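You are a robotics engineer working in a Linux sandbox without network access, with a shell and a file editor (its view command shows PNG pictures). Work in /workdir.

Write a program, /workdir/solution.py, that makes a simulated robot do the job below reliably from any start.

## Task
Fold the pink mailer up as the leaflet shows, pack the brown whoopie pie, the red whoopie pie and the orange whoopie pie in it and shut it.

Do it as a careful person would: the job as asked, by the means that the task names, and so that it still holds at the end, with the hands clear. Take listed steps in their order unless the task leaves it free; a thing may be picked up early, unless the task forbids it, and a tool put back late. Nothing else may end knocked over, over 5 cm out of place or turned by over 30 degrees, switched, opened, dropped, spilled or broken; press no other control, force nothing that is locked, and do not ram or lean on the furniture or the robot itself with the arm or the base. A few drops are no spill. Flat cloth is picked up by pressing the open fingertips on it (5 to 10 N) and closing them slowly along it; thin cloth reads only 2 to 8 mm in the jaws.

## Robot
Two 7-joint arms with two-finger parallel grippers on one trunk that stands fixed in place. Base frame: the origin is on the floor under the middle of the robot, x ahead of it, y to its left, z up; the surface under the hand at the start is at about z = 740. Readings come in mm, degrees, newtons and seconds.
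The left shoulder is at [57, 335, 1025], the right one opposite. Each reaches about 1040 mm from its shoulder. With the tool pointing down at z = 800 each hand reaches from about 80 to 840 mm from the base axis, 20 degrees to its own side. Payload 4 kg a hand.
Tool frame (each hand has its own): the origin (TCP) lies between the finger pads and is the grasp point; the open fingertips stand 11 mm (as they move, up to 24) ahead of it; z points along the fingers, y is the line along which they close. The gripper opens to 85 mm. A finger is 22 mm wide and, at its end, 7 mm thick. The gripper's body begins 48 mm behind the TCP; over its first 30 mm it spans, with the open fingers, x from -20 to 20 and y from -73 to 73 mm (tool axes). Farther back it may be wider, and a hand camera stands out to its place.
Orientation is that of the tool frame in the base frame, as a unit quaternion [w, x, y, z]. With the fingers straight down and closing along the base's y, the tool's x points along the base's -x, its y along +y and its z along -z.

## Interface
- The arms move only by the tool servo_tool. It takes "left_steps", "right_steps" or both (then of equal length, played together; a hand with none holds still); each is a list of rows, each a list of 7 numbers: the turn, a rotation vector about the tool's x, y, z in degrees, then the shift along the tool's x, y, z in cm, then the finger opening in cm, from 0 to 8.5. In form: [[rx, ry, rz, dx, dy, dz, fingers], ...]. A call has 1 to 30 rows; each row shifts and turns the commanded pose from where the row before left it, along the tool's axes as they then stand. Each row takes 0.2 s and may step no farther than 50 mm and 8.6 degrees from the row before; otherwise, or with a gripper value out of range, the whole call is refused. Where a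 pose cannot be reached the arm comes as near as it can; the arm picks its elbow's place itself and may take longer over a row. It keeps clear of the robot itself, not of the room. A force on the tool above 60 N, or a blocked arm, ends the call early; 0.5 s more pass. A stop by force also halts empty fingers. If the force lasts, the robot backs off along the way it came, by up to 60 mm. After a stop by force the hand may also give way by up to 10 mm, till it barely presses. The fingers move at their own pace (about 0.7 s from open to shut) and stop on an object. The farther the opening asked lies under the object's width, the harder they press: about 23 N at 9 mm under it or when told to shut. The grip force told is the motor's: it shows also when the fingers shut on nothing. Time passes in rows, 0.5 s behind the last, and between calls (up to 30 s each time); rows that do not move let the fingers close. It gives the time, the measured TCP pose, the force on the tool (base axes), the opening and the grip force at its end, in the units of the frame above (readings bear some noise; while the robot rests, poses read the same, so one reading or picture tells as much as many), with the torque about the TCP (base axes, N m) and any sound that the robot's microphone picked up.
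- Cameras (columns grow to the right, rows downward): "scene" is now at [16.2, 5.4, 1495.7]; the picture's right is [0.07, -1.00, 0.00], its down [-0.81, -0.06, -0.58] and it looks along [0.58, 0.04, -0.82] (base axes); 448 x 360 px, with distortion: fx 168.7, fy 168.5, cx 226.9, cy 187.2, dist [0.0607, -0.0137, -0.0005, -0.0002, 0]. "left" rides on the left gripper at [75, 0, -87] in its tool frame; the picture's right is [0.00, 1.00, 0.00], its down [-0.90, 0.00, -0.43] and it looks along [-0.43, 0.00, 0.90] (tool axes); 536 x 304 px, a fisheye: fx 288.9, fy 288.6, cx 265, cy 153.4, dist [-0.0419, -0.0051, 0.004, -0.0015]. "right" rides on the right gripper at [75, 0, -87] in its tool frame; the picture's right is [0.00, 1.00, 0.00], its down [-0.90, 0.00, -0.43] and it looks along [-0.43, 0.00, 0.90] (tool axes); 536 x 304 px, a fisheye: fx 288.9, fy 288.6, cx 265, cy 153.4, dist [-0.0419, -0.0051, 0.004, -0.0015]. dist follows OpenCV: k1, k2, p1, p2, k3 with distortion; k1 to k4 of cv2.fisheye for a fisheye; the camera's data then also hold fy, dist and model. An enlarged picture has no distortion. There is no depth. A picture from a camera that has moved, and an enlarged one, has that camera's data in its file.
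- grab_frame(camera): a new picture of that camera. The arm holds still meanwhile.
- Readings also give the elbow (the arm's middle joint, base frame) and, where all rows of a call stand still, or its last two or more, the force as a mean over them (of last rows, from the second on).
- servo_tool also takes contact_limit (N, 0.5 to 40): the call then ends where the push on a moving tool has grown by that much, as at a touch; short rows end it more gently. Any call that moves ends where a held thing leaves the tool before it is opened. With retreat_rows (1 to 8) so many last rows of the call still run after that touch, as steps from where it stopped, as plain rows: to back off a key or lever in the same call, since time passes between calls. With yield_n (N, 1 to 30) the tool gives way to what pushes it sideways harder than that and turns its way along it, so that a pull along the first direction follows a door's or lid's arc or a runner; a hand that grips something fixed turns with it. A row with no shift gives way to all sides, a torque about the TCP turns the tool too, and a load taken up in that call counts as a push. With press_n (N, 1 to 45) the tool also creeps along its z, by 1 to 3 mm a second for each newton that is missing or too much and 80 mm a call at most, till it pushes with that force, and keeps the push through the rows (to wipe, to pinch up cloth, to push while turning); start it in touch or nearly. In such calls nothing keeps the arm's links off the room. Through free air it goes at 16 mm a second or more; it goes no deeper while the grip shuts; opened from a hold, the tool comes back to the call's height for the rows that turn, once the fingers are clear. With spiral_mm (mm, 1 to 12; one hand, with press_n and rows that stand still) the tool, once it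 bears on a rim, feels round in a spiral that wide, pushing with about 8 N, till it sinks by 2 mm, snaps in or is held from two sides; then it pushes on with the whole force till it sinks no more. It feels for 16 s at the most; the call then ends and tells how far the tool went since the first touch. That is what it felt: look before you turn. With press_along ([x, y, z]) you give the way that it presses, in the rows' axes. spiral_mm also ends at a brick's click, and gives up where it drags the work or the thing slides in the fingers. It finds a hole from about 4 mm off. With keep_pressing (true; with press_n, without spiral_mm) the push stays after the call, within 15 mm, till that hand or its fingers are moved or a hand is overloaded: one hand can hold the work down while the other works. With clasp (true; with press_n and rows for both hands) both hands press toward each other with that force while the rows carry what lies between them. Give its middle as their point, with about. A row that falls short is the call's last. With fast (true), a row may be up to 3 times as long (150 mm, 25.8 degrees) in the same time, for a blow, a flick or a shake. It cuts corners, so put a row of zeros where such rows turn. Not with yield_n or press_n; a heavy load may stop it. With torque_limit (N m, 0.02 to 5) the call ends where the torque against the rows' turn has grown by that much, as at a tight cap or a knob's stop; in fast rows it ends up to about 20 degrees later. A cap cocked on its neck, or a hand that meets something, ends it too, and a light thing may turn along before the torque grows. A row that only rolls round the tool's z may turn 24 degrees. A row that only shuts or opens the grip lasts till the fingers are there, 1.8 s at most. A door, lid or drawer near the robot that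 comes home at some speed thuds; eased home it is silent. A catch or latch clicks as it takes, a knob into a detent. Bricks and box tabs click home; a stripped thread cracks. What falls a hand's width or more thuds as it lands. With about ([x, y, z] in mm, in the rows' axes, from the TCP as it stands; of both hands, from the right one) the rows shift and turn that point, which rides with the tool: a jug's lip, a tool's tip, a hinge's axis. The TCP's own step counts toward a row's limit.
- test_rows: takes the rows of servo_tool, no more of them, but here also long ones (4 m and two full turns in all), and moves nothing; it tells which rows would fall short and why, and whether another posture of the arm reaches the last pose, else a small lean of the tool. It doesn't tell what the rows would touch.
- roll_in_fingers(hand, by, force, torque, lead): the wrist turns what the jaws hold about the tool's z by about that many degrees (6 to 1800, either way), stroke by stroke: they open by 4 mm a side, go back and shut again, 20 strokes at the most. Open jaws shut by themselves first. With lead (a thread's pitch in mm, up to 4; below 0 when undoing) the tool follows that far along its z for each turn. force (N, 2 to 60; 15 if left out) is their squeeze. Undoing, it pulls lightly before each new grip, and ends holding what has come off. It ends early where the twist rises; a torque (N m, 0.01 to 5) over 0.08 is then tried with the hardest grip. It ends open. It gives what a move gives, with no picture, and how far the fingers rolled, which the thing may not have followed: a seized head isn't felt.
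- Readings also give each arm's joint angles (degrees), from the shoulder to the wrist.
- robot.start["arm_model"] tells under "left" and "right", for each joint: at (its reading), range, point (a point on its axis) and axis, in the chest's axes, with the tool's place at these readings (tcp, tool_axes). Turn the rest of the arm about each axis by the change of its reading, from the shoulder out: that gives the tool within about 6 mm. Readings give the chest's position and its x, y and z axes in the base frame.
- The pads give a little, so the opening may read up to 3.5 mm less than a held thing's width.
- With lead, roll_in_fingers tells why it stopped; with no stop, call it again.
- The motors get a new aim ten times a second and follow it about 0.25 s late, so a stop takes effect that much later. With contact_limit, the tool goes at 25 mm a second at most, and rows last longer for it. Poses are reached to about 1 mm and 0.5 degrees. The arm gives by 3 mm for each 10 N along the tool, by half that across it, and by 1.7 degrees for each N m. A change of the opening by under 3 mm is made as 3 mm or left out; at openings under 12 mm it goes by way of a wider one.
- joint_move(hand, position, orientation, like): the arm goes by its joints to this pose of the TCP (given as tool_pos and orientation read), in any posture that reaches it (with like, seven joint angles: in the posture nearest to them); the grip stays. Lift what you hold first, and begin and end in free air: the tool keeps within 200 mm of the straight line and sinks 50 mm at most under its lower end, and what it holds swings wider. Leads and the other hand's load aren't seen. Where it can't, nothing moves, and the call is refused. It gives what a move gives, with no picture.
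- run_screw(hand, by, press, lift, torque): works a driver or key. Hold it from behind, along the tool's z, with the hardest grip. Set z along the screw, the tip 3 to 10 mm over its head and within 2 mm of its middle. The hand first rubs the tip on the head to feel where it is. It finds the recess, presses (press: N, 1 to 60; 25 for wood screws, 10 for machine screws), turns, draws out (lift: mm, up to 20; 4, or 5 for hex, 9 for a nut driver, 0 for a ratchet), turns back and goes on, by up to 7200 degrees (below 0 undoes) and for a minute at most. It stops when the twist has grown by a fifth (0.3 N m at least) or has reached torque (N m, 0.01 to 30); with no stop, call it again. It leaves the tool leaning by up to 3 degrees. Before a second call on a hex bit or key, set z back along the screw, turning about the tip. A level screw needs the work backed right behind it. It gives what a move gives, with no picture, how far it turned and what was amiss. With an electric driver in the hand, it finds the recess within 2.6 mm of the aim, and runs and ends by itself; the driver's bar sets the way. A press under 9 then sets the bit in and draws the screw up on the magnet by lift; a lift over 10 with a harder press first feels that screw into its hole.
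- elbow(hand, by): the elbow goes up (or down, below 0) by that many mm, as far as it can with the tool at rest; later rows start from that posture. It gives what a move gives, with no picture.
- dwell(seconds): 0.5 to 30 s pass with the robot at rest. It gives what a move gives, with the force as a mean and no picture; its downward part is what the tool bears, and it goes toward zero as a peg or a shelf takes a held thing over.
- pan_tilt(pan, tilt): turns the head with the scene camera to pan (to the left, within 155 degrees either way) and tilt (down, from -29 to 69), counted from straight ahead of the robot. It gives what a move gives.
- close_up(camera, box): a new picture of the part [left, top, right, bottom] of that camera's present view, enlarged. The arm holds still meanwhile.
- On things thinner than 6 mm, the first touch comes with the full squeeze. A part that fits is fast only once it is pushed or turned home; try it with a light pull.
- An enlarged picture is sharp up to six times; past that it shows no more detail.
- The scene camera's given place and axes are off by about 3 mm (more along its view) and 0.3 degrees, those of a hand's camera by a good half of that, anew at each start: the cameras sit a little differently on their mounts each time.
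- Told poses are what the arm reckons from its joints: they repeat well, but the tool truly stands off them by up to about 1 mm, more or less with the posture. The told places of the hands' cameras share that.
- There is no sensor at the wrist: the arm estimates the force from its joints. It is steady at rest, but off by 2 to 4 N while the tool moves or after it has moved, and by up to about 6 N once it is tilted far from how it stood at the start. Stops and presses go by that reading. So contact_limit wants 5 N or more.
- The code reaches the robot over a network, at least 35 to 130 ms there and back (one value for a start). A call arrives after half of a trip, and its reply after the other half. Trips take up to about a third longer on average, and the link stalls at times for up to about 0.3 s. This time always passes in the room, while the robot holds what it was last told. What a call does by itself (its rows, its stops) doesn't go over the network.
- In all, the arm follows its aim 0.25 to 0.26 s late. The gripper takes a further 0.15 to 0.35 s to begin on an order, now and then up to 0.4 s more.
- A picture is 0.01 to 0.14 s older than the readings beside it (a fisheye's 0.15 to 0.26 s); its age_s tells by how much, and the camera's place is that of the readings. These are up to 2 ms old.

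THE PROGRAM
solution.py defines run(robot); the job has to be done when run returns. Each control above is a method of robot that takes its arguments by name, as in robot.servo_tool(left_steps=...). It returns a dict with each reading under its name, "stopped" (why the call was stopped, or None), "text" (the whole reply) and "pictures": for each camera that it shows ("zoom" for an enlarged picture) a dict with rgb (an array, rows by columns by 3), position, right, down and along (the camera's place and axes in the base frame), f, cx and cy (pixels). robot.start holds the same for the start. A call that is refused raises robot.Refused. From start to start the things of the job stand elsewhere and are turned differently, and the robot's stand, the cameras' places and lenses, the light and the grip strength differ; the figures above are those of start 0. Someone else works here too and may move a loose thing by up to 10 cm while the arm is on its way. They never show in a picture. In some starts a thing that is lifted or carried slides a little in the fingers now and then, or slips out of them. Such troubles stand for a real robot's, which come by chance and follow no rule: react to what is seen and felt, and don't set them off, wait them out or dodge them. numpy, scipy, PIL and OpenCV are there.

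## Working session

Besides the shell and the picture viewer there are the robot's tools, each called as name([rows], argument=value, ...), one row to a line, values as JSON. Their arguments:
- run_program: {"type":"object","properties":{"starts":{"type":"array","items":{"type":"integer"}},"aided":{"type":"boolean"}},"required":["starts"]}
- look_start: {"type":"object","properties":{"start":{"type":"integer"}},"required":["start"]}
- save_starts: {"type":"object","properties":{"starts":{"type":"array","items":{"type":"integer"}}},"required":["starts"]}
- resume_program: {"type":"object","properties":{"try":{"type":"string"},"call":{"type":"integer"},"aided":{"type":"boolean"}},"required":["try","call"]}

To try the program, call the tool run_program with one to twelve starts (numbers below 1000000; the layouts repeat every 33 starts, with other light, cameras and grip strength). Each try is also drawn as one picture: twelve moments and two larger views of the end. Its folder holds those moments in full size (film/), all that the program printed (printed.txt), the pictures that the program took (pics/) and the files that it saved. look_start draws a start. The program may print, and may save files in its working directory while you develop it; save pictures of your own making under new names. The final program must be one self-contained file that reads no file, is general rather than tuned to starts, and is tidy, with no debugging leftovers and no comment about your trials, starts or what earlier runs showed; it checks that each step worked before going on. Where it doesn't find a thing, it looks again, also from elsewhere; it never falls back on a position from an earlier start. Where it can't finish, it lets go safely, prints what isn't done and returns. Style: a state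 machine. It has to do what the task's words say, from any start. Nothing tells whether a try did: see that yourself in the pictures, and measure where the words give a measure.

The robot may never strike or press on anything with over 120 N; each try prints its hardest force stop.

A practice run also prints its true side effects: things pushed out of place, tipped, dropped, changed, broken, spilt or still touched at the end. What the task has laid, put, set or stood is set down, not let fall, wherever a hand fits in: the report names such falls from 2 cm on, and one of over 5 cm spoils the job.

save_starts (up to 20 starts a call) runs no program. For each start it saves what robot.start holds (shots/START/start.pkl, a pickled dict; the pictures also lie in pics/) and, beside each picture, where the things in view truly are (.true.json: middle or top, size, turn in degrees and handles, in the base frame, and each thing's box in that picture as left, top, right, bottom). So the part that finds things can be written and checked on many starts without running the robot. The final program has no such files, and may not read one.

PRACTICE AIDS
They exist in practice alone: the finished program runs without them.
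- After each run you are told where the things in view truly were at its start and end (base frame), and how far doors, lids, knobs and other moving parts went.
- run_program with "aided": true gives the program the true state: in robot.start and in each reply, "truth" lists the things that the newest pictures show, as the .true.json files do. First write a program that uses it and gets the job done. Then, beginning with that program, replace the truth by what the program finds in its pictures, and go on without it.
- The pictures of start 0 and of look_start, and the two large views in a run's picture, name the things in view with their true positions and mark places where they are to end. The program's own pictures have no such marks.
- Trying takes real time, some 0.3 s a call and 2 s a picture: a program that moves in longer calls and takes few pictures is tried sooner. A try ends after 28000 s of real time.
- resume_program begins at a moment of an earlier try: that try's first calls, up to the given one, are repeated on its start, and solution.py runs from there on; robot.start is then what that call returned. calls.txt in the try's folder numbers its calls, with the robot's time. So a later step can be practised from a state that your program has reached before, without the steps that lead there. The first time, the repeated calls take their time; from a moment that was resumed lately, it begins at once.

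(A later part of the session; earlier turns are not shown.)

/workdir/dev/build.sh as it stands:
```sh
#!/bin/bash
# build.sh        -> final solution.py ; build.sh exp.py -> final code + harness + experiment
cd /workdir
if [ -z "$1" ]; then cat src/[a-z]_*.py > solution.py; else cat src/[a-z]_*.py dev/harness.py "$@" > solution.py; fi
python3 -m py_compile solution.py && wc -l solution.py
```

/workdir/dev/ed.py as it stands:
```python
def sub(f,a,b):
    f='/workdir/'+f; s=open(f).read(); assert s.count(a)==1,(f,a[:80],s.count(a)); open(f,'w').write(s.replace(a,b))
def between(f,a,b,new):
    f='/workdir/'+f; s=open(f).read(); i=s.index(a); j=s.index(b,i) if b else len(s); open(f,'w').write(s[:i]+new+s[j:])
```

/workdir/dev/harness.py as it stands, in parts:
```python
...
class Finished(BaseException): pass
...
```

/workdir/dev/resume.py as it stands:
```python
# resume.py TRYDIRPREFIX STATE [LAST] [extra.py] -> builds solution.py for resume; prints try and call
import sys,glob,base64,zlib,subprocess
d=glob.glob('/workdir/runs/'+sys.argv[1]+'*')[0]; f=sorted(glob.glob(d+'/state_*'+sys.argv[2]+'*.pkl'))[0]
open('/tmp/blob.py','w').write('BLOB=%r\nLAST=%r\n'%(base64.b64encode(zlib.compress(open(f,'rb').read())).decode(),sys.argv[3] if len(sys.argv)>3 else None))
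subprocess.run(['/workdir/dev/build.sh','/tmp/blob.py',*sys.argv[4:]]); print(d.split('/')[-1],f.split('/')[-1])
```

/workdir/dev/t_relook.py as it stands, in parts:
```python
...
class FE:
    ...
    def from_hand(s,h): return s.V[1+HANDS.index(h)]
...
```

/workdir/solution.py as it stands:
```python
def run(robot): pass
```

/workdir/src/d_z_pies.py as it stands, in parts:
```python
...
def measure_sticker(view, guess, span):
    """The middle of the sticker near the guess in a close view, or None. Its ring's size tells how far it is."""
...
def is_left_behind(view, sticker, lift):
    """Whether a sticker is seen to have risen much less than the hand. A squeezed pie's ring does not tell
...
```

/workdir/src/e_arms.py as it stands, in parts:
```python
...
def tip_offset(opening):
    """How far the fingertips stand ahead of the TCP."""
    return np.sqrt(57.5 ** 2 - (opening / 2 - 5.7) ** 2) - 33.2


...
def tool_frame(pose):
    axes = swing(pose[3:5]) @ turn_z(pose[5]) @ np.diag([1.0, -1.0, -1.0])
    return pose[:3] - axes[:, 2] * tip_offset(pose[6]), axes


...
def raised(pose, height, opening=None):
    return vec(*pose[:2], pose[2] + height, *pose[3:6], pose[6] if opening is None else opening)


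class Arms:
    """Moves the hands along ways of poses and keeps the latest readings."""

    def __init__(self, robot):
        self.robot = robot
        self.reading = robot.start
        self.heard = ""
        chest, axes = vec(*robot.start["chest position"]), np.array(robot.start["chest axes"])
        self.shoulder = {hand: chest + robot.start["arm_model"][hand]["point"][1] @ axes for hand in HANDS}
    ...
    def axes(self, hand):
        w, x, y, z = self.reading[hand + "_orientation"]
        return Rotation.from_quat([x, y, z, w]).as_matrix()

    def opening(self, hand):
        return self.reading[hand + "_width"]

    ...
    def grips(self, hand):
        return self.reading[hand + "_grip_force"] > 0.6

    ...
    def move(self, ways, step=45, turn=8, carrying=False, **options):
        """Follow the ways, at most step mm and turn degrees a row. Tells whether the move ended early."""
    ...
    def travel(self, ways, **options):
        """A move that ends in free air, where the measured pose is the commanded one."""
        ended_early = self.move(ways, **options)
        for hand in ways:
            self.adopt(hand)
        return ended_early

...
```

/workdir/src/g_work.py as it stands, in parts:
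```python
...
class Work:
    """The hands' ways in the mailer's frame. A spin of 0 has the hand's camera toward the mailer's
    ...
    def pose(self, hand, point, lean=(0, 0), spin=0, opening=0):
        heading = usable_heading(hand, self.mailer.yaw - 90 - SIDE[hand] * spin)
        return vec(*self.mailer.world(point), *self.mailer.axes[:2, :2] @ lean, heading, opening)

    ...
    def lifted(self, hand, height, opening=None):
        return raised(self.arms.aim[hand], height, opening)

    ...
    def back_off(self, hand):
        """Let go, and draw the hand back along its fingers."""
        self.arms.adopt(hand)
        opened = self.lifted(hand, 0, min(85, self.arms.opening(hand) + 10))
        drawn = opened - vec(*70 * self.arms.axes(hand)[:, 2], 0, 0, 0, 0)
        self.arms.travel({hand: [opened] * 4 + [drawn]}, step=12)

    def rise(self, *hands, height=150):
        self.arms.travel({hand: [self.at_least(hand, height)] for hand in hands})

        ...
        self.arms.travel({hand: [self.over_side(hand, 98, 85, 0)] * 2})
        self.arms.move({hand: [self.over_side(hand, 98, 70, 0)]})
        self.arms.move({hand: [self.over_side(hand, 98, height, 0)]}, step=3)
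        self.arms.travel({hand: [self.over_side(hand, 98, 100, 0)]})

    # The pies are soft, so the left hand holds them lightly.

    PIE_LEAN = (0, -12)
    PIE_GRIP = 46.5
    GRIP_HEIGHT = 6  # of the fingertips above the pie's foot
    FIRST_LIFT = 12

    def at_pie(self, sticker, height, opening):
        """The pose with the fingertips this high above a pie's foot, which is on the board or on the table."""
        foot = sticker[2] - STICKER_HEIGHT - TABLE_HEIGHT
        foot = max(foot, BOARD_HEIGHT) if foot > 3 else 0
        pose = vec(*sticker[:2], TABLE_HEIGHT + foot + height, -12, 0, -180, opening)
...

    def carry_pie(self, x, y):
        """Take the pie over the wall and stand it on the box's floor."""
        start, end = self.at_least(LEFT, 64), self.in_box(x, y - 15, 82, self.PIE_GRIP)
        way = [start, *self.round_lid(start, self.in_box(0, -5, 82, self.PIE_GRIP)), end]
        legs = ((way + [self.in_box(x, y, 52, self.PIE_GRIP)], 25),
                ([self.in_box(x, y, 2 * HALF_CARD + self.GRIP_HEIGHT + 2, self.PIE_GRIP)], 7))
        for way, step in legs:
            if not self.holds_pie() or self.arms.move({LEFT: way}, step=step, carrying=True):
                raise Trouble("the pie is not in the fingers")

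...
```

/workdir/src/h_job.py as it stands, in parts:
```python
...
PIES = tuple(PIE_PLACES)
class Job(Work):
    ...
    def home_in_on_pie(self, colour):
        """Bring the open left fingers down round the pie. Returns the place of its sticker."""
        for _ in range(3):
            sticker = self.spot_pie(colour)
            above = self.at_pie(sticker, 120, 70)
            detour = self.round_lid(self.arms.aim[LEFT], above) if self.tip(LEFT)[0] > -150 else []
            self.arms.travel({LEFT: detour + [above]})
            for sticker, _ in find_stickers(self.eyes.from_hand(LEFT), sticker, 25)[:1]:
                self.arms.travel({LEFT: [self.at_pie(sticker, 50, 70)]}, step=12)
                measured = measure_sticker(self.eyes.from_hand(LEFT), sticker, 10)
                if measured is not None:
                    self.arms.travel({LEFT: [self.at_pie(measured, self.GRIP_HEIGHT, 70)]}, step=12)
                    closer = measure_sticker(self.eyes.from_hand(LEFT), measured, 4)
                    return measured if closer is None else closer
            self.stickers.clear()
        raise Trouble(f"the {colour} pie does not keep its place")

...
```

resume_program(try="088_start127", call=303)

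```text
start 127: the program ran to its end; ended at 547 s after 0 calls; force stops 0; side effects: pie chocolate broken; pie chocolate is still touched; picture: runs/089_start127/film.png
truly, at the start (base frame, mm): pink mailer middle [617.0, -139.0, 741.0], turned -121.0 degrees; brown whoopie pie middle [752.0, 138.0, 766.0], turned 93.0 degrees; pink mailer inside top [620.0, -141.0, 743.0], turned -121.0 degrees; red whoopie pie middle [728.0, 219.0, 766.0], turned 107.0 degrees; orange whoopie pie middle [704.0, 299.0, 766.0], turned 121.0 degrees; pink mailer front wall middle [548.0, -98.0, 741.0], turned to 0.0 degrees (shut 90.0, open 0.0); pink mailer right front ear middle [486.0, -203.0, 741.0], turned to -0.0 degrees (shut 90.0, open 0.0); pink mailer right outer wall middle [549.0, -252.0, 741.0], turned to -0.0 degrees (shut 90.0, open 0.0); pink mailer right wall top middle [532.0, -280.0, 741.0], turned to -0.0 degrees (shut 90.0, open 0.0); pink mailer right inner wall middle [516.0, -307.0, 741.0], turned to -0.0 degrees (shut 90.0, open 0.0); pink mailer back wall middle [686.0, -180.0, 741.0], turned to -0.0 degrees (shut 90.0, open 0.0); pink mailer right back ear middle [622.0, -284.0, 741.0], turned to 0.0 degrees (shut 90.0, open 0.0); pink mailer left front ear middle [612.0, 7.0, 741.0], turned to -0.0 degrees (shut 90.0, open 0.0); pink mailer left outer wall middle [685.0, -25.0, 741.0], turned to -0.0 degrees (shut 90.0, open 0.0); pink mailer left wall top middle [701.0, 3.0, 741.0], turned to -0.0 degrees (shut 90.0, open 0.0); pink mailer left back ear middle [748.0, -74.0, 741.0], turned to 0.0 degrees (shut 90.0, open 0.0)
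truly, at the end (base frame, mm): pink mailer middle [586.0, -173.0, 741.0], turned -91.0 degrees; brown whoopie pie middle [752.0, 138.0, 778.0], turned 93.0 degrees; pink mailer inside top [590.0, -173.0, 743.0], turned -91.0 degrees; red whoopie pie middle [728.0, 219.0, 766.0], turned 107.0 degrees; orange whoopie pie middle [704.0, 299.0, 766.0], turned 121.0 degrees; serving board middle [728.0, 219.0, 745.0], turned 107.0 degrees; pink mailer left lid wing middle [658.0, -61.0, 846.0], turned to 1.1 degrees (shut 90.0, open 0.0); pink mailer left back ear middle [617.0, -73.0, 769.0], turned to 89.4 degrees (shut 90.0, open 0.0); pink mailer left outer wall middle [587.0, -69.0, 771.0], turned to 89.5 degrees (shut 90.0, open 0.0); pink mailer left wall top middle [587.0, -72.0, 800.0], turned to 88.6 degrees (shut 90.0, open 0.0); pink mailer left inner wall middle [587.0, -76.0, 771.0], turned to 90.7 degrees (shut 90.0, open 0.0); pink mailer left front ear middle [558.0, -72.0, 769.0], turned to 89.4 degrees (shut 90.0, open 0.0); berry cream round middle [820.0, 428.0, 750.0], turned 90.0 degrees; pink mailer lid middle [656.0, -174.0, 846.0], turned to -20.5 degrees (shut 90.0, open 0.0); pink mailer back wall middle [638.0, -173.0, 771.0], turned to 89.1 degrees (shut 90.0, open 0.0); vanilla cream round middle [904.0, 428.0, 750.0], turned 90.0 degrees
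truly, parts that move: pink mailer front wall turns from 90 (shut) to 0 (open) degrees: 0 at the start, -2.6 to 157.1 on the way, 89.2 at the end; pink mailer right front ear turns from 90 (shut) to 0 (open) degrees: -0 at the start, -65.7 to 149.2 on the way, 89.4 at the end; pink mailer right outer wall turns from 90 (shut) to 0 (open) degrees: -0 at the start, -0 to 90.4 on the way, 89.5 at the end; pink mailer right wall top turns from 90 (shut) to 0 (open) degrees: -0 at the start, -0 to 99.4 on the way, 87.2 at the end; pink mailer right inner wall turns from 90 (shut) to 0 (open) degrees: -0 at the start, -0 to 106.2 on the way, 92.1 at the end; pink mailer back wall turns from 90 (shut) to 0 (open) degrees: -0 at the start, -0.3 to 158.8 on the way, 89.1 at the end; pink mailer right back ear turns from 90 (shut) to 0 (open) degrees: 0 at the start, -71 to 145.9 on the way, 89.4 at the end; pink mailer left front ear turns from 90 (shut) to 0 (open) degrees: -0 at the start, -65.7 to 148.3 on the way, 89.4 at the end
```

```bash
cd /workdir; for r in runs/076* runs/077*; do echo $r; cut -c1-170 $r/log.txt | head -40; done; echo; for r in runs/080* runs/083* runs/088*; do echo -n "${r##*start}: "; sed -n '/pack the brown/,/turn the left wing/p' $r/log.txt | awk '/left the tool/{printf "[%s] ", $7} /lift_pie/{printf "%s/%s ", $6, $8}'; echo; done
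```

```text
runs/076_start90
316 t547 == pack the red pie
   322 home_in_on_pie red [579.9 203.7 785.8] err [-1.1  0.7  0.3]
   call 323 servo_tool ['stopped in row 6 (left hand): the held thing left the tool; the commanded pose is now the measured one']
PRINT Could not pack the red pie: Cannot cast ufunc 'multiply' output from dtype('float64') to dtype('bool') with casting rule 'same_kind'
   call 324 servo_tool ['stopped in row 5 (left hand): the held thing left the tool; the commanded pose is now the measured one']
   334 t575 withdraw []  
334 t575 == pack the red pie
   337 t575 look 509 -179 -92.4 mv 1 err 1.3 -0.1 -0.1 Rt 83/93
   339 packed_pies [array([-56.9,  20.6])] truth [array([-56.8,  17.4])]
   348 home_in_on_pie red [580.3 196.1 785.3] err [-0.7  1.1 -0.2]
   call 349 servo_tool ['stopped in row 6 (left hand): the held thing left the tool; the commanded pose is now the measured one']
PRINT Could not pack the red pie: Cannot cast ufunc 'multiply' output from dtype('float64') to dtype('bool') with casting rule 'same_kind'
   357 t611 withdraw []  
357 t611 == pack the red pie
   360 t611 look 509 -179 -92.4 mv 0 err 1.4 -0.1 -0.1 Rt 83/93
   362 packed_pies [array([-55.9,  19.7])] truth [array([-56.9,  17.2])]
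   371 home_in_on_pie red [580.7 196.5 785.3] err [-0.3  1.5 -0.2]
   call 372 servo_tool ['stopped in row 6 (left hand): the held thing left the tool; the commanded pose is now the measured one']
PRINT Could not pack the red pie: Cannot cast ufunc 'multiply' output from dtype('float64') to dtype('bool') with casting rule 'same_kind'
   380 t645 withdraw []  
380 t645 == pack the red pie
   383 t645 look 509 -179 -92.4 mv 0 err 1.3 -0.1 -0.1 Rt 83/93
   385 packed_pies [array([-56.9,  19.6])] truth [array([-56.9,  17.3])]
   394 home_in_on_pie red [581.1 196.7 784.9] err [-0.9  1.7 -0.6]
   call 395 servo_tool ['stopped in row 6 (left hand): the held thing left the tool; the commanded pose is now the measured one']
PRINT Could not pack the red pie: Cannot cast ufunc 'multiply' output from dtype('float64') to dtype('bool') with casting rule 'same_kind'
   403 t680 withdraw []  
403 t680 == pack the red pie
   406 t680 look 509 -179 -92.4 mv 0 err 1.3 -0.0 -0.1 Rt 83/93
   408 packed_pies [array([-56.8,  18.6])] truth [array([-56.8,  17.3])]
   417 home_in_on_pie red [582.  195.9 784.9] err [ 0.   0.9 -0.6]
   call 418 servo_tool ['stopped in row 6 (left hand): the held thing left the tool; the commanded pose is now the measured one']
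PRINT Could not pack the red pie: Cannot cast ufunc 'multiply' output from dtype('float64') to dtype('bool') with casting rule 'same_kind'
   426 t716 withdraw []  
426 t716 == pack the red pie
   429 t716 look 509 -179 -92.4 mv 0 err 1.3 -0.1 -0.1 Rt 83/93
   431 packed_pies [array([-56.9,  19.6])] truth [array([-56.8,  17.3])]
   440 home_in_on_pie red [581.5 196.1 785.1] err [-0.5  1.1 -0.4]
   call 441 servo_tool ['stopped in row 6 (left hand): the held thing left the tool; the commanded pose is now the measured one']
PRINT Could not pack the red pie: Cannot cast ufunc 'multiply' output from dtype('float64') to dtype('bool') with casting rule 'same_kind'
runs/077_start90
316 t547 == pack the red pie
   322 home_in_on_pie red [580.1 204.1 785.2] err [-0.9  1.1 -0.3]
   call 324 servo_tool ['stopped in row 6 (left hand): the held thing left the tool; the commanded pose is now the measured one']
base S 51.3/0.8 47.9/0.1 47.6/2.7 49.3/6.2 56.4/0.1 Fz 0.3
   call 333 servo_tool ['stopped in row 6 (left hand): the held thing left the tool; the commanded pose is now the measured one']
base S 50.0/5.3 43.2/12.0 47.3/6.4 50.3/1.1 43.9/0.0 Fz 0.1
   call 342 servo_tool ['stopped in row 12 (left hand): the held thing left the tool; the commanded pose is now the measured one']
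slow S 47.9/2.6 47.9/2.8 47.9/2.8 47.9/2.8 47.9/2.8 Fz -0.6
   call 351 servo_tool ['stopped in row 6 (left hand): the held thing left the tool; the commanded pose is now the measured one']
base S 48.3/7.3 43.5/0.1 47.3/4.6 56.4/0.1 45.2/16.0 Fz 1.6
   call 360 servo_tool ['stopped in row 6 (left hand): the held thing left the tool; the commanded pose is now the measured one']
h10 S 50.7/3.5 45.9/17.7 47.3/6.5 54.1/1.4 42.8/10.9 Fz 2.0
   call 369 servo_tool ['stopped in row 6 (left hand): the held thing left the tool; the commanded pose is now the measured one']
h3.5 S 54.7/1.6 43.2/12.2 47.9/6.6 43.2/11.2 48.3/6.9 Fz 1.4
   call 378 servo_tool ['stopped in row 6 (left hand): the held thing left the tool; the commanded pose is now the measured one']
base S 50.7/0.2 47.3/12.1 49.0/7.4 52.0/0.0 45.6/16.1 Fz 3.9
   call 387 servo_tool ['stopped in row 6 (left hand): the held thing left the tool; the commanded pose is now the measured one']
head10 S 47.9/5.0 56.4/0.1 47.6/2.5 47.6/2.5 47.6/2.7 Fz 1.1
   call 396 servo_tool ['stopped in row 6 (left hand): the held thing left the tool; the commanded pose is now the measured one']
lean0 S 49.6/9.5 44.9/0.1 46.2/4.7 50.0/0.3 43.5/0.1 Fz 0.6
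   call 405 servo_tool ['stopped in row 6 (left hand): the held thing left the tool; the commanded pose is now the measured one']
w44 S 47.3/11.0 45.6/4.5 45.6/4.8 45.6/4.7 45.6/4.8 Fz 0.2
   call 414 servo_tool ['stopped in row 6 (left hand): the held thing left the tool; the commanded pose is now the measured one']
w49 S 50.0/1.9 49.6/1.0 49.6/1.9 49.6/1.0 49.6/1.4 Fz -0.5
   call 423 servo_tool ['stopped in row 6 (left hand): the held thing left the tool; the commanded pose is now the measured one']
base S 50.0/1.3 42.8/11.1 47.3/1.9 49.0/0.1 47.3/2.9 Fz 0.8

100: 48.1/2.5 48.1/2.4 47.6/3.1 
101: 48.1/1.6 47.6/2.9 48.1/2.8 
102: 47.6/3.2 48.0/2.7 48.4/2.0 
103: 48.1/2.9 48.1/3.1 47.6/3.2 
104: 47.5/2.9 47.9/2.8 47.9/2.8 [5] 
105: 47.5/2.5 48.0/2.4 49.6/8.2 47.2/2.7 
106: 49.3/0.5 47.3/1.4 47.5/2.9 47.5/2.3 
107: 47.5/1.9 48.1/2.7 48.1/1.9 
108: 46.5/4.2 46.5/3.1 46.8/4.4 
109: 47.1/3.3 47.5/2.7 45.2/4.4 
110: 47.6/3.0 47.3/3.4 47.6/2.3 
111: 47.4/3.1 47.7/3.7 47.7/3.7 
112: 48.0/2.5 [1] 48.0/3.1 [6] [3] 51.3/8.3 [6] 49.5/10.4 48.0/2.3 
113: 47.2/3.1 46.8/3.1 [2] 48.8/3.8 [6] [3] 49.9/7.3 47.5/2.0 
114: 47.6/1.9 48.3/2.3 47.9/1.8 
115: 47.9/1.8 48.5/2.2 47.9/2.6 
116: [6] [2] 47.2/2.6 47.2/1.7 47.6/3.0 [6] 47.6/2.2 46.4/2.4 
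117: [6] 47.6/2.8 47.6/2.9 48.0/2.6 
118: 47.2/1.4 47.2/2.7 48.0/2.3 48.5/0.5 47.2/2.8 
119: 47.6/2.9 47.6/2.7 [6] 48.0/2.5 
134: 47.7/2.5 48.1/3.0 48.1/3.2 
138: 48.1/2.1 48.1/2.3 47.7/2.2 [4] 
120: 48.1/2.8 [6] 47.1/2.7 [6] 47.7/3.6 
121: 47.7/2.4 47.7/2.4 47.7/2.3 
122: [6] 47.3/3.0 47.5/1.8 47.5/2.0 
123: [6] 47.6/3.0 47.6/3.3 47.6/3.0 
124: 47.5/2.4 47.5/3.0 48.1/3.2 
125: 48.3/2.2 48.1/2.5 [2] 49.2/1.7 47.6/2.5 
126: 47.5/2.5 47.5/2.2 [6] 47.2/3.6 
127: [6] 47.2/0.1 46.1/1.0 [6] 46.7/1.2 47.2/2.6 
128: 47.7/3.2 [6] 47.7/2.7 47.7/2.5 
129: 47.1/3.9 47.7/3.2 47.7/2.7 
130: [6] 47.3/2.5 46.8/3.2 [6] 55.9/0.1 47.3/3.1 
131: 47.6/3.3 47.6/3.4 47.2/2.7 
```

```bash
cd /workdir; cat > dev/x9.py <<'E'
def lift_pie(self, sticker):
    r=self.arms.robot
    self.picked_at = self.at_pie(sticker, self.GRIP_HEIGHT, self.PIE_GRIP)
    q=r.r.grab_frame(camera='left'); log([k for k in q if k!='text'], q['text'][:300])
    self.arms.move({LEFT: [self.picked_at]})
    out=[]; t0=self.arms.reading['t']
    out.append('0 %.1f/%.1f'%(self.arms.opening(LEFT),self.arms.reading['left_grip_force']))
    for i in range(25):
        q=r.r.grab_frame(camera='right')
        out.append('%.2f %.1f/%.1f'%(q.get('t',0)-t0,q.get('left_width',0),q.get('left_grip_force',0)))
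    log(' | '.join(out))
    raise Finished()
Work.lift_pie=lift_pie
E
python3 dev/resume.py 088_start127 brown "brown" dev/x9.py
```

```text
1972 solution.py
088_start127 state_291_pack_the_brown_pie.pkl
```

resume_program(try="088_start127", call=291)

```text
start 127: the program ran to its end; ended at 548 s after 37 calls; force stops 0; side effects: pie chocolate is still touched; picture: runs/090_start127/film.png
truly, at the start (base frame, mm): pink mailer middle [617.0, -139.0, 741.0], turned -121.0 degrees; brown whoopie pie middle [752.0, 138.0, 766.0], turned 93.0 degrees; pink mailer inside top [620.0, -141.0, 743.0], turned -121.0 degrees; red whoopie pie middle [728.0, 219.0, 766.0], turned 107.0 degrees; orange whoopie pie middle [704.0, 299.0, 766.0], turned 121.0 degrees; pink mailer front wall middle [548.0, -98.0, 741.0], turned to 0.0 degrees (shut 90.0, open 0.0); pink mailer right front ear middle [486.0, -203.0, 741.0], turned to -0.0 degrees (shut 90.0, open 0.0); pink mailer right outer wall middle [549.0, -252.0, 741.0], turned to -0.0 degrees (shut 90.0, open 0.0); pink mailer right wall top middle [532.0, -280.0, 741.0], turned to -0.0 degrees (shut 90.0, open 0.0); pink mailer right inner wall middle [516.0, -307.0, 741.0], turned to -0.0 degrees (shut 90.0, open 0.0); pink mailer back wall middle [686.0, -180.0, 741.0], turned to -0.0 degrees (shut 90.0, open 0.0); pink mailer right back ear middle [622.0, -284.0, 741.0], turned to 0.0 degrees (shut 90.0, open 0.0); pink mailer left front ear middle [612.0, 7.0, 741.0], turned to -0.0 degrees (shut 90.0, open 0.0); pink mailer left outer wall middle [685.0, -25.0, 741.0], turned to -0.0 degrees (shut 90.0, open 0.0); pink mailer left wall top middle [701.0, 3.0, 741.0], turned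 to -0.0 degrees (shut 90.0, open 0.0); pink mailer left back ear middle [748.0, -74.0, 741.0], turned to 0.0 degrees (shut 90.0, open 0.0)
truly, at the end (base frame, mm): pink mailer middle [586.0, -173.0, 741.0], turned -91.0 degrees; brown whoopie pie middle [752.0, 138.0, 766.0], turned 93.0 degrees; pink mailer inside top [590.0, -173.0, 743.0], turned -91.0 degrees; red whoopie pie middle [728.0, 219.0, 766.0], turned 107.0 degrees; orange whoopie pie middle [704.0, 299.0, 766.0], turned 121.0 degrees; serving board middle [728.0, 219.0, 745.0], turned 107.0 degrees; pink mailer left lid wing middle [658.0, -61.0, 846.0], turned to 1.1 degrees (shut 90.0, open 0.0); pink mailer left outer wall middle [587.0, -69.0, 771.0], turned to 89.5 degrees (shut 90.0, open 0.0); pink mailer left wall top middle [587.0, -72.0, 800.0], turned to 88.6 degrees (shut 90.0, open 0.0); pink mailer left inner wall middle [587.0, -76.0, 771.0], turned to 90.7 degrees (shut 90.0, open 0.0); berry cream round middle [820.0, 428.0, 750.0], turned 90.0 degrees; pink mailer back wall middle [638.0, -173.0, 771.0], turned to 89.1 degrees (shut 90.0, open 0.0); pink mailer lid middle [656.0, -174.0, 846.0], turned to -20.5 degrees (shut 90.0, open 0.0); vanilla cream round middle [904.0, 428.0, 750.0], turned 90.0 degrees; pink mailer tuck flap middle [683.0, -174.0, 916.0], turned to 0.9 degrees (shut 90.0, open 0.0); pink mailer right wall top middle [584.0, -273.0, 800.0], turned to 87.2 degrees (shut 90.0, open 0.0)
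truly, parts that move: pink mailer front wall turns from 90 (shut) to 0 (open) degrees: 0 at the start, -2.6 to 157.1 on the way, 89.2 at the end; pink mailer right front ear turns from 90 (shut) to 0 (open) degrees: -0 at the start, -65.7 to 149.2 on the way, 89.4 at the end; pink mailer right outer wall turns from 90 (shut) to 0 (open) degrees: -0 at the start, -0 to 90.4 on the way, 89.5 at the end; pink mailer right wall top turns from 90 (shut) to 0 (open) degrees: -0 at the start, -0 to 99.4 on the way, 87.2 at the end; pink mailer right inner wall turns from 90 (shut) to 0 (open) degrees: -0 at the start, -0 to 106.2 on the way, 92.1 at the end; pink mailer back wall turns from 90 (shut) to 0 (open) degrees: -0 at the start, -0.3 to 158.8 on the way, 89.1 at the end; pink mailer right back ear turns from 90 (shut) to 0 (open) degrees: 0 at the start, -71 to 145.9 on the way, 89.4 at the end; pink mailer left front ear turns from 90 (shut) to 0 (open) degrees: -0 at the start, -65.7 to 148.3 on the way, 89.4 at the end
```

```bash
cd /workdir; cat runs/090_start127/log.txt | cut -c1-900
```

```text
291 t534 == pack the brown pie
   301 t543 home_in_on_pie ['brown'] [749.8 137.5 784.3] 
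['stopped', 'taken', 'pictures'] taken
0 45.6/3.3 | -545.00 0.0/0.0 | -545.00 0.0/0.0 | -545.00 0.0/0.0 | -545.00 0.0/0.0 | -545.00 0.0/0.0 | -545.00 0.0/0.0 | -545.00 0.0/0.0 | -545.00 0.0/0.0 | -545.00 0.0/0.0 | -545.00 0.0/0.0 | -545.00 0.0/0.0 | -545.00 0.0/0.0 | -545.00 0.0/0.0 | -545.00 0.0/0.0 | -545.00 0.0/0.0 | -545.00 0.0/0.0 | -545.00 0.0/0.0 | -545.00 0.0/0.0 | -545.00 0.0/0.0 | -545.00 0.0/0.0 | -545.00 0.0/0.0 | -545.00 0.0/0.0 | -545.00 0.0/0.0 | -545.00 0.0/0.0 | -545.00 0.0/0.0
   302 t545 lift_pie []  w 45.6 grip 3.3
```

```bash
cd /workdir; cat > dev/x9.py <<'E'
def cycle(self, sticker, v):
    a=self.arms; at=self.at_pie(sticker, self.GRIP_HEIGHT, self.PIE_GRIP)
    def same(w):
        p=at.copy(); ax=tool_frame(at)[1]; p[:3]+=ax[:,2]*(tip_offset(w)-tip_offset(at[6])); p[6]=w; return p
    def rd(): return ('S' if a.reading['stopped'] else '')+'%.1f/%.1f'%(a.opening(LEFT),a.reading['left_grip_force'])
    o=[]
    if v=='A':
        a.move({LEFT:[self.at_pie(sticker,self.GRIP_HEIGHT,70)]*2}); a.move({LEFT:[at]*6})
    if v=='B':
        a.move({LEFT:[same(70)]*2}); a.move({LEFT:[at]*6})
    if v=='C':
        a.move({LEFT:[same(70)]*2}); a.move({LEFT:[same(w) for w in (57,57,53.5,53.5,50,50)]+[at]*3})
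    o.append(rd())
    a.move({LEFT:[raised(at,12)]},step=6); o.append(rd())
    a.move({LEFT:[at]+[same(70)]*3},step=7)
    return ' '.join(o)
def pack_pie(self,colour):
    s=self.home_in_on_pie(colour); v=VAR[PIES.index(colour)]; out=[]
    for i in range(10):
        out.append(cycle(self,s,v))
        m=measure_sticker(self.eyes.from_hand(LEFT), s, 6) if i%3==2 else None
        if m is not None: s=m
    log(v,colour,' | '.join(out))
    self.rise(LEFT,height=130)
for c in PIES: STATES['pack the %s pie'%c]=State(pack_pie,(c,))
VAR='BCA'
_l=log
def log(*a):
    if not str(a[0]).startswith('   call'): _l(*a)
E
python3 dev/resume.py 088_start127 brown "orange" dev/x9.py
```

```text
1988 solution.py
088_start127 state_291_pack_the_brown_pie.pkl
```

resume_program(try="088_start127", call=291)

```text
start 127: the program ran to its end; ended at 759 s after 154 calls; force stops 0; side effects: none; picture: runs/091_start127/film.png
truly, at the start (base frame, mm): pink mailer middle [617.0, -139.0, 741.0], turned -121.0 degrees; brown whoopie pie middle [752.0, 138.0, 766.0], turned 93.0 degrees; pink mailer inside top [620.0, -141.0, 743.0], turned -121.0 degrees; red whoopie pie middle [728.0, 219.0, 766.0], turned 107.0 degrees; orange whoopie pie middle [704.0, 299.0, 766.0], turned 121.0 degrees; pink mailer front wall middle [548.0, -98.0, 741.0], turned to 0.0 degrees (shut 90.0, open 0.0); pink mailer right front ear middle [486.0, -203.0, 741.0], turned to -0.0 degrees (shut 90.0, open 0.0); pink mailer right outer wall middle [549.0, -252.0, 741.0], turned to -0.0 degrees (shut 90.0, open 0.0); pink mailer right wall top middle [532.0, -280.0, 741.0], turned to -0.0 degrees (shut 90.0, open 0.0); pink mailer right inner wall middle [516.0, -307.0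, 741.0], turned to -0.0 degrees (shut 90.0, open 0.0); pink mailer back wall middle [686.0, -180.0, 741.0], turned to -0.0 degrees (shut 90.0, open 0.0); pink mailer right back ear middle [622.0, -284.0, 741.0], turned to 0.0 degrees (shut 90.0, open 0.0); pink mailer left front ear middle [612.0, 7.0, 741.0], turned to -0.0 degrees (shut 90.0, open 0.0); pink mailer left outer wall middle [685.0, -25.0, 741.0], turned to -0.0 degrees (shut 90.0, open 0.0); pink mailer left wall top middle [701.0, 3.0, 741.0], turned to -0.0 degrees (shut 90.0, open 0.0); pink mailer left back ear middle [748.0, -74.0, 741.0], turned to 0.0 degrees (shut 90.0, open 0.0)
truly, at the end (base frame, mm): pink mailer middle [586.0, -173.0, 741.0], turned -91.0 degrees; brown whoopie pie middle [754.0, 136.0, 766.0], turned 94.0 degrees; pink mailer inside top [590.0, -173.0, 743.0], turned -91.0 degrees; red whoopie pie middle [730.0, 218.0, 766.0], turned 102.0 degrees; orange whoopie pie middle [706.0, 297.0, 766.0], turned 124.0 degrees; serving board middle [728.0, 219.0, 745.0], turned 107.0 degrees; berry cream round middle [820.0, 428.0, 750.0], turned 90.0 degrees; vanilla cream round middle [904.0, 428.0, 750.0], turned 90.0 degrees; vanilla cream round middle [821.0, 512.0, 750.0], turned 90.0 degrees; small lined tray middle [905.0, 470.0, 744.0], turned -90.0 degrees; berry cream round middle [904.0, 512.0, 750.0], turned 90.0 degrees; vanilla cream round middle [987.0, 429.0, 750.0], turned 90.0 degrees; pink mailer right wall top middle [584.0, -273.0, 800.0], turned to 87.2 degrees (shut 90.0, open 0.0); pink mailer left lid wing middle [658.0, -61.0, 846.0], turned to 1.1 degrees (shut 90.0, open 0.0); pink mailer right outer wall middle [584.0, -276.0, 771.0], turned to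 89.5 degrees (shut 90.0, open 0.0); pink mailer right inner wall middle [584.0, -269.0, 772.0], turned to 92.1 degrees (shut 90.0, open 0.0)
truly, parts that move: pink mailer front wall turns from 90 (shut) to 0 (open) degrees: 0 at the start, 0 to 89.2 on the way, 89.2 at the end; pink mailer right front ear turns from 90 (shut) to 0 (open) degrees: -0 at the start, -0 to -0 on the way, -0 at the end; pink mailer right outer wall turns from 90 (shut) to 0 (open) degrees: -0 at the start, -0 to 89.5 on the way, 89.5 at the end; pink mailer right wall top turns from 90 (shut) to 0 (open) degrees: -0 at the start, -0 to 87.2 on the way, 87.2 at the end; pink mailer right inner wall turns from 90 (shut) to 0 (open) degrees: -0 at the start, -0 to 92.1 on the way, 92.1 at the end; pink mailer back wall turns from 90 (shut) to 0 (open) degrees: -0 at the start, -0 to 89.1 on the way, 89.1 at the end; pink mailer right back ear turns from 90 (shut) to 0 (open) degrees: 0 at the start, 0 to 0 on the way, 0 at the end; pink mailer left front ear turns from 90 (shut) to 0 (open) degrees: -0 at the start, -0 to -0 on the way, -0 at the end
```

```bash
cd /workdir; cat runs/091_start127/log.txt | cut -c1-900
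```

```text
291 t534 == pack the brown pie
   301 t543 home_in_on_pie ['brown'] [750.3 137.9 784.1] 
B brown 45.6/4.6 45.6/3.9 | 47.2/3.2 47.2/2.8 | 46.1/3.6 46.1/3.6 | 47.2/2.7 47.2/2.5 | 46.4/3.1 46.4/3.8 | 46.4/4.2 46.4/3.1 | 45.1/4.8 45.1/4.2 | 46.4/3.2 46.4/3.4 | 46.4/3.0 46.4/3.1 | 46.4/3.4 46.4/3.7
345 t612 == pack the red pie
   351 t616 home_in_on_pie ['red'] [725.7 218.6 784.8] 
C red 46.1/3.4 46.1/3.7 | 45.6/4.0 45.6/4.1 | 45.6/4.0 45.6/3.6 | 45.1/4.1 45.1/4.1 | 45.6/3.8 45.6/3.4 | 46.1/3.7 46.1/3.1 | 46.1/3.0 46.1/2.4 | 45.1/4.0 45.1/3.8 | 45.1/3.8 45.1/3.5 | 45.1/3.2 45.1/3.3
395 t690 == pack the orange pie
   401 t695 home_in_on_pie ['orange'] [701.7 299.  784.9] 
A orange S47.7/2.0 47.2/1.0 | S47.7/1.6 47.7/1.3 | 46.7/1.5 46.7/1.8 | S48.3/0.1 45.6/2.2 | 47.2/1.3 46.7/1.4 | S47.2/2.3 46.7/1.2 | S47.2/2.0 47.2/0.9 | S46.7/2.2 46.7/1.3 | 46.7/1.7 46.7/1.9 | 46.4/2.6 46.4/1.5
```

```bash
cd /workdir; cat > /tmp/e.py <<'E'
exec(open('/workdir/dev/ed.py').read())
sub('src/e_arms.py','''class Arms:''','''def opened(pose, opening):
    """The pose with the fingers at another opening and the hand itself unmoved."""
    shift = tool_frame(pose)[1][:, 2] * (tip_offset(opening) - tip_offset(pose[6]))
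    return vec(*pose[:3] + shift, *pose[3:6], opening)


class Arms:''')
sub('src/g_work.py','''        opened = self.lifted(hand, 0, min(85, self.arms.opening(hand) + 10))
        drawn = opened - vec(*70 * self.arms.axes(hand)[:, 2], 0, 0, 0, 0)
        self.arms.travel({hand: [opened] * 4 + [drawn]}, step=12)
''','''        loose = opened(self.arms.aim[hand], min(85, self.arms.opening(hand) + 10))
        drawn = loose - vec(*70 * self.arms.axes(hand)[:, 2], 0, 0, 0, 0)
        self.arms.travel({hand: [loose] * 4 + [drawn]}, step=12)
''')
between('src/g_work.py','    def lift_pie(self','    def carry_pie','''    def surround_pie(self, sticker):
        """Bring the open fingers to where the hand can stand still while they close on the pie."""
        self.picked_at = self.at_pie(sticker, self.GRIP_HEIGHT, self.PIE_GRIP)
        self.arms.move({LEFT: [opened(self.picked_at, 70)]}, step=12)

    def lift_pie(self, sticker):
        self.surround_pie(sticker)
        self.arms.move({LEFT: [self.picked_at] * 4})
        self.arms.move({LEFT: [raised(self.picked_at, self.FIRST_LIFT)]}, step=6)

    def set_pie_down(self):
        """Stand the pie where it was picked, and open the fingers round it."""
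        self.arms.move({LEFT: [self.picked_at] + [opened(self.picked_at, 70)] * 4}, step=7)

''')
sub('src/h_job.py','''                    self.arms.travel({LEFT: [self.at_pie(measured, self.GRIP_HEIGHT, 70)]}, step=12)
''','''                    self.surround_pie(measured)
''')
sub('src/g_work.py','PIE_GRIP = 46.5','PIE_GRIP = 47')
E
python3 /tmp/e.py; cat src/d_z_pies.py; cat > dev/x9.py <<'E'
def pack_pie(self,colour):
    a=self.arms
    def rd(): return ('S' if a.reading['stopped'] else '')+'%.1f/%.1f'%(a.opening(LEFT),a.reading['left_grip_force'])
    s=self.home_in_on_pie(colour); out=[]
    for i in range(8):
        Work.lift_pie(self,s); o=rd(); a.move({LEFT:[a.aim[LEFT]]*5}); o+=' '+rd()+(' L' if is_left_behind(self.eyes.from_hand(LEFT), s, self.FIRST_LIFT) else ''); out.append(o)
        self.set_pie_down()
        m=measure_sticker(self.eyes.from_hand(LEFT), s, 10)
        if m is not None: s=m
    log(colour,' | '.join(out))
    self.rise(LEFT,height=130)
for c in PIES: STATES['pack the %s pie'%c]=State(pack_pie,(c,))
E
python3 dev/resume.py 083_start112 brown "orange" dev/x9.py
```

```text
# ---------------------------------------------------------------------------------------------------
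# The pies: each has a round, pale sticker with a dark ring on its top
# ---------------------------------------------------------------------------------------------------

PIE_RADIUS = 26.5
BOARD_HEIGHT = 10.0
STICKER_HEIGHT = 35.5
STICKER_RADIUS = 14.5
RING_RADIUS = 11.5
PIE_TINTS = {"brown": (-20, -1.4, -1.0), "red": (-1, -0.53, -1.05), "orange": (-45, -0.55, -0.52)}
TINT_SPREAD = (27, 1.1, 1.4)


def find_stickers(view, centre, span, cell=1.0):
    """The pale discs on the level of centre and within span mm of it, with how well they stand out, best first."""
    steps = np.arange(-span - 24, span + 24, cell)
    spots = np.stack(np.meshgrid(steps, steps, 0), -1)[:, :, 0] + centre
    pixels = view.project(spots)
    colour = np.log(view.sample(view.rgb, pixels) + 0.04)
    paleness = 1.5 * colour[..., 2] - 0.5 * colour[..., 0]
    offsets = np.arange(-int(22 / cell), int(22 / cell) + 1) * cell
    plane = offsets + 1j * offsets[:, None]
    disc, dome = abs(plane) < STICKER_RADIUS, (abs(plane) > STICKER_RADIUS + 1) & (abs(plane) < 21)
    sector = np.floor(np.angle(plane) / np.pi * 3) % 6

    def mean(mask):
        return cv2.filter2D(paleness, -1, (mask / mask.sum()).astype(np.float32))

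    rim = disc & (abs(plane) > 7)
    contrast = np.min([mean(rim & (sector == k)) - mean(dome & (sector == k)) for k in range(6)], 0)
    score = np.where(view.shows(pixels) & (mean(disc) > -1), contrast + mean(disc) - mean(dome), 0)
    peaks = (score == cv2.dilate(score, np.ones(disc.shape))) & (contrast > 0.18) & (score > 0.55)
    peaks &= np.abs(spots - centre).max(-1) <= span
    return sorted(zip(spots[peaks], score[peaks]), key=lambda found: -found[1])


def pie_tint(view, sticker):
    """Hue, log saturation and log brightness of the dome round a sticker, on the side toward the camera."""
    near = unit((view.eye - sticker) * (1, 1, 0))
    dome = [sticker + radius * turn_z(angle) @ near - drop * EZ
            for angle in range(-100, 101, 10) for radius, drop in ((20, 2.5), (23, 4.5))]
    red, green, blue = np.log(view.sample(view.rgb, view.project(np.array(dome))) + 0.02).T
    chroma = np.median(red - green) + 1j * np.median(blue - green)
    return vec(np.angle(chroma, deg=True), np.log(abs(chroma) + 1e-3), np.median(green))


def name_pies(view, stickers, colours):
    """Give each of these colours to the sticker that suits it best, and no sticker two of them."""
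    merits = np.zeros((len(stickers), len(colours)))
    for row, (spot, strength) in zip(merits, stickers):
        misfits = (pie_tint(view, spot) - [PIE_TINTS[colour] for colour in colours]) / TINT_SPREAD
        row[:] = np.maximum(0, min(strength, 1.5) - 0.4 - (misfits ** 2).sum(1))
    return {colours[j]: stickers[i][0] for i, j in zip(*linear_sum_assignment(merits, maximize=True)) if merits[i, j]}


def measure_sticker(view, guess, span):
    """The middle of the sticker near the guess in a close view, or None. Its ring's size tells how far it is."""
    spokes = np.exp(2j * np.pi * np.arange(40) / 40)
    radii = np.arange(8.25, 15.3, 0.25)
    brightness = np.log(view.green)
    for reach, pitch in ((span, 1.0), (1, 0.2)):
        steps = np.arange(-reach, reach + pitch / 2, pitch)
        shifts = (steps + 1j * steps[:, None]).ravel()
        circles = shifts[:, None, None] + radii[:, None] * spokes
        points = guess + circles.real[..., None] * EX + circles.imag[..., None] * EY
        profile = view.sample(brightness, view.project(points))
        darkness = (np.minimum(profile[:, :-10], profile[:, 10:]) - profile[:, 5:-5]).mean(-1)
        i, j = np.unravel_index(darkness[:, 1:-1].argmax(), darkness[:, 1:-1].shape)
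        guess = guess + (shifts[i].real, shifts[i].imag, 0)
    before, peak, after = darkness[i, j:j + 3]
    if peak < 0.1:
        return None
    radius = radii[j + 6] + 0.25 * np.clip(0.5 * (before - after) / min(before - 2 * peak + after, -1e-6), -1, 1)
    return view.eye + (guess - view.eye) * RING_RADIUS / radius


def is_left_behind(view, sticker, lift):
    """Whether a sticker is seen to have risen much less than the hand. A squeezed pie's ring does not tell
    how far it is, so this goes by the line of sight."""
    seen = measure_sticker(view, sticker + lift / 2 * EZ, lift)
    if seen is None:
        return False
    now, before = seen - view.eye, sticker - view.eye
    return now[2] * np.hypot(*before[:2]) / np.hypot(*now[:2]) - before[2] < lift - 5
1982 solution.py
083_start112 state_276_pack_the_brown_pie.pkl
```

resume_program(try="083_start112", call=276)

```text
start 112: the program ran to its end; ended at 729 s after 193 calls; force stops 0; side effects: none; picture: runs/092_start112/film.png
truly, at the start (base frame, mm): pink mailer middle [645.0, -242.0, 741.0], turned -81.0 degrees; brown whoopie pie middle [899.0, 136.0, 766.0], turned 149.0 degrees; pink mailer inside top [649.0, -241.0, 743.0], turned -81.0 degrees; red whoopie pie middle [819.0, 160.0, 766.0], turned 163.0 degrees; orange whoopie pie middle [739.0, 185.0, 766.0], turned 177.0 degrees; pink mailer front wall middle [566.0, -255.0, 741.0], turned to 0.0 degrees (shut 90.0, open 0.0); pink mailer left front ear middle [547.0, -134.0, 741.0], turned to -0.0 degrees (shut 90.0, open 0.0); pink mailer right front ear middle [587.0, -375.0, 741.0], turned to -0.0 degrees (shut 90.0, open 0.0); pink mailer left outer wall middle [624.0, -111.0, 741.0], turned to -0.0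 degrees (shut 90.0, open 0.0); pink mailer right outer wall middle [667.0, -372.0, 741.0], turned to -0.0 degrees (shut 90.0, open 0.0); pink mailer left wall top middle [618.0, -79.0, 741.0], turned to -0.0 degrees (shut 90.0, open 0.0); pink mailer right wall top middle [672.0, -404.0, 741.0], turned to -0.0 degrees (shut 90.0, open 0.0); pink mailer back wall middle [725.0, -228.0, 741.0], turned to -0.0 degrees (shut 90.0, open 0.0); pink mailer left inner wall middle [613.0, -48.0, 741.0], turned to -0.0 degrees (shut 90.0, open 0.0); pink mailer right inner wall middle [678.0, -435.0, 741.0], turned to -0.0 degrees (shut 90.0, open 0.0); pink mailer left back ear middle [703.0, -108.0, 741.0], turned to 0.0 degrees (shut 90.0, open 0.0)
truly, at the end (base frame, mm): pink mailer middle [537.0, -177.0, 741.0], turned -92.0 degrees; brown whoopie pie middle [905.0, 135.0, 766.0], turned 146.0 degrees; pink mailer inside top [541.0, -177.0, 743.0], turned -92.0 degrees; red whoopie pie middle [822.0, 160.0, 766.0], turned 169.0 degrees; orange whoopie pie middle [742.0, 186.0, 766.0], turned 176.0 degrees; serving board middle [819.0, 160.0, 745.0], turned 163.0 degrees; berry cream round middle [770.0, 328.0, 750.0], turned 90.0 degrees; vanilla cream round middle [854.0, 328.0, 750.0], turned 90.0 degrees; small lined tray middle [855.0, 370.0, 744.0], turned -90.0 degrees; vanilla cream round middle [771.0, 412.0, 750.0], turned 90.0 degrees; vanilla cream round middle [937.0, 329.0, 750.0], turned 90.0 degrees; pink mailer left lid wing middle [611.0, -66.0, 846.0], turned to 1.2 degrees (shut 90.0, open 0.0); berry cream round middle [854.0, 412.0, 750.0], turned 90.0 degrees; pink mailer right wall top middle [534.0, -277.0, 799.0], turned to 93.0 degrees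 (shut 90.0, open 0.0); mint cream round middle [938.0, 411.0, 750.0], turned 90.0 degrees; pink mailer right lid wing middle [604.0, -292.0, 846.0], turned to 1.2 degrees (shut 90.0, open 0.0)
truly, parts that move: pink mailer front wall turns from 90 (shut) to 0 (open) degrees: 0 at the start, -2.5 to 157 on the way, 89.3 at the end; pink mailer left front ear turns from 90 (shut) to 0 (open) degrees: -0 at the start, -65.5 to 146.2 on the way, 89.4 at the end; pink mailer right front ear turns from 90 (shut) to 0 (open) degrees: -0 at the start, -65.5 to 149.3 on the way, 89.4 at the end; pink mailer left outer wall turns from 90 (shut) to 0 (open) degrees: -0 at the start, -0 to 90.4 on the way, 89.5 at the end; pink mailer right outer wall turns from 90 (shut) to 0 (open) degrees: -0 at the start, -0 to 90.4 on the way, 89.5 at the end; pink mailer left wall top turns from 90 (shut) to 0 (open) degrees: -0 at the start, -0 to 98.6 on the way, 87.6 at the end; pink mailer right wall top turns from 90 (shut) to 0 (open) degrees: -0 at the start, -0 to 99.4 on the way, 93 at the end; pink mailer back wall turns from 90 (shut) to 0 (open) degrees: -0 at the start, -0.2 to 158.7 on the way, 89.2 at the end
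```

```bash
cd /workdir; cat runs/092_start112/log.txt | cut -c1-400; python3 dev/resume.py 088_start130 brown "orange" dev/x9.py
```

```text
276 t511 == pack the brown pie
   286 t520 home_in_on_pie ['brown'] [897.7 135.5 783.2] 
   call 288 servo_tool ['stopped in row 4 (left hand): the held thing left the tool; the commanded pose is now the measured one']
   call 289 servo_tool ['stopped in row 2 (left hand): the held thing left the tool; the commanded pose is now the measured one']
   call 290 servo_tool ['stopped in row 5 (left hand): the held thing left the tool; the commanded pose is now the measured one']
   call 295 servo_tool ['stopped in row 4 (left hand): the held thing left the tool; the commanded pose is now the measured one']
   call 296 servo_tool ['stopped in row 3 (left hand): the held thing left the tool; the commanded pose is now the measured one']
   call 316 servo_tool ['stopped in row 4 (left hand): the held thing left the tool; the commanded pose is now the measured one']
   call 317 servo_tool ['stopped in row 3 (left hand): the held thing left the tool; the commanded pose is now the measured one']
brown S49.9/5.9 S48.8/3.3 | S49.9/6.4 47.3/3.0 | 48.0/2.1 48.0/2.1 | 48.0/1.8 48.0/1.8 | S48.4/3.7 47.5/2.3 | 48.0/2.6 48.0/2.1 | 48.0/1.6 48.0/2.3 | 47.5/2.3 48.0/2.8
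343 t587 == pack the red pie
   349 t593 home_in_on_pie ['red'] [818.7 160.8 784. ] 
   call 351 servo_tool ['stopped in row 4 (left hand): the held thing left the tool; the commanded pose is now the measured one']
   call 352 servo_tool ['stopped in row 2 (left hand): the held thing left the tool; the commanded pose is now the measured one']
   call 379 servo_tool ['stopped in row 4 (left hand): the held thing left the tool; the commanded pose is now the measured one']
   call 386 servo_tool ['stopped in row 4 (left hand): the held thing left the tool; the commanded pose is now the measured one']
red S48.4/1.4 48.4/1.4 L | 48.0/2.0 48.0/1.9 | 48.0/1.8 48.0/1.9 | 48.0/2.0 48.0/2.0 | 49.9/6.1 47.3/2.6 L | 48.0/2.0 48.0/1.6 | 48.0/1.6 48.0/1.9 | 47.5/1.9 47.5/1.7
406 t659 == pack the orange pie
   412 t664 home_in_on_pie ['orange'] [738.1 185.7 783.9] 
orange 46.4/5.0 46.4/4.3 | 48.4/2.7 48.4/2.3 | 48.4/2.9 48.4/2.7 | 48.4/2.7 48.4/2.5 | 48.4/2.6 48.4/1.8 | 48.4/2.3 48.4/2.5 | 48.4/2.3 48.4/2.6 | 48.4/2.9 48.4/2.4
1982 solution.py
088_start130 state_310_pack_the_brown_pie.pkl
```

```bash
cd /workdir; sed -i 's/PIE_GRIP = 47$/PIE_GRIP = 48/' src/g_work.py; sed -i 's/_grip_force"\] > 0.6/_grip_force"] > 0.4/' src/e_arms.py; grep -n "PIE_GRIP =\|grip_force" src/*.py; cat >> dev/x9.py <<'E'
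_l=log
def log(*a):
    if not str(a[0]).startswith('   call'): _l(*a)
_s=Work.set_pie_down; EMPTY=[]
def set_pie_down(self): _s(self); EMPTY.append(self.arms.reading['left_grip_force'])
Work.set_pie_down=set_pie_down
def HOOK(name,J,r): log(EMPTY)
E
python3 dev/resume.py 088_start130 brown "orange" dev/x9.py
```

```text
src/e_arms.py:90:        return self.reading[hand + "_grip_force"] > 0.4
src/g_work.py:383:    PIE_GRIP = 48
1989 solution.py
088_start130 state_310_pack_the_brown_pie.pkl
```

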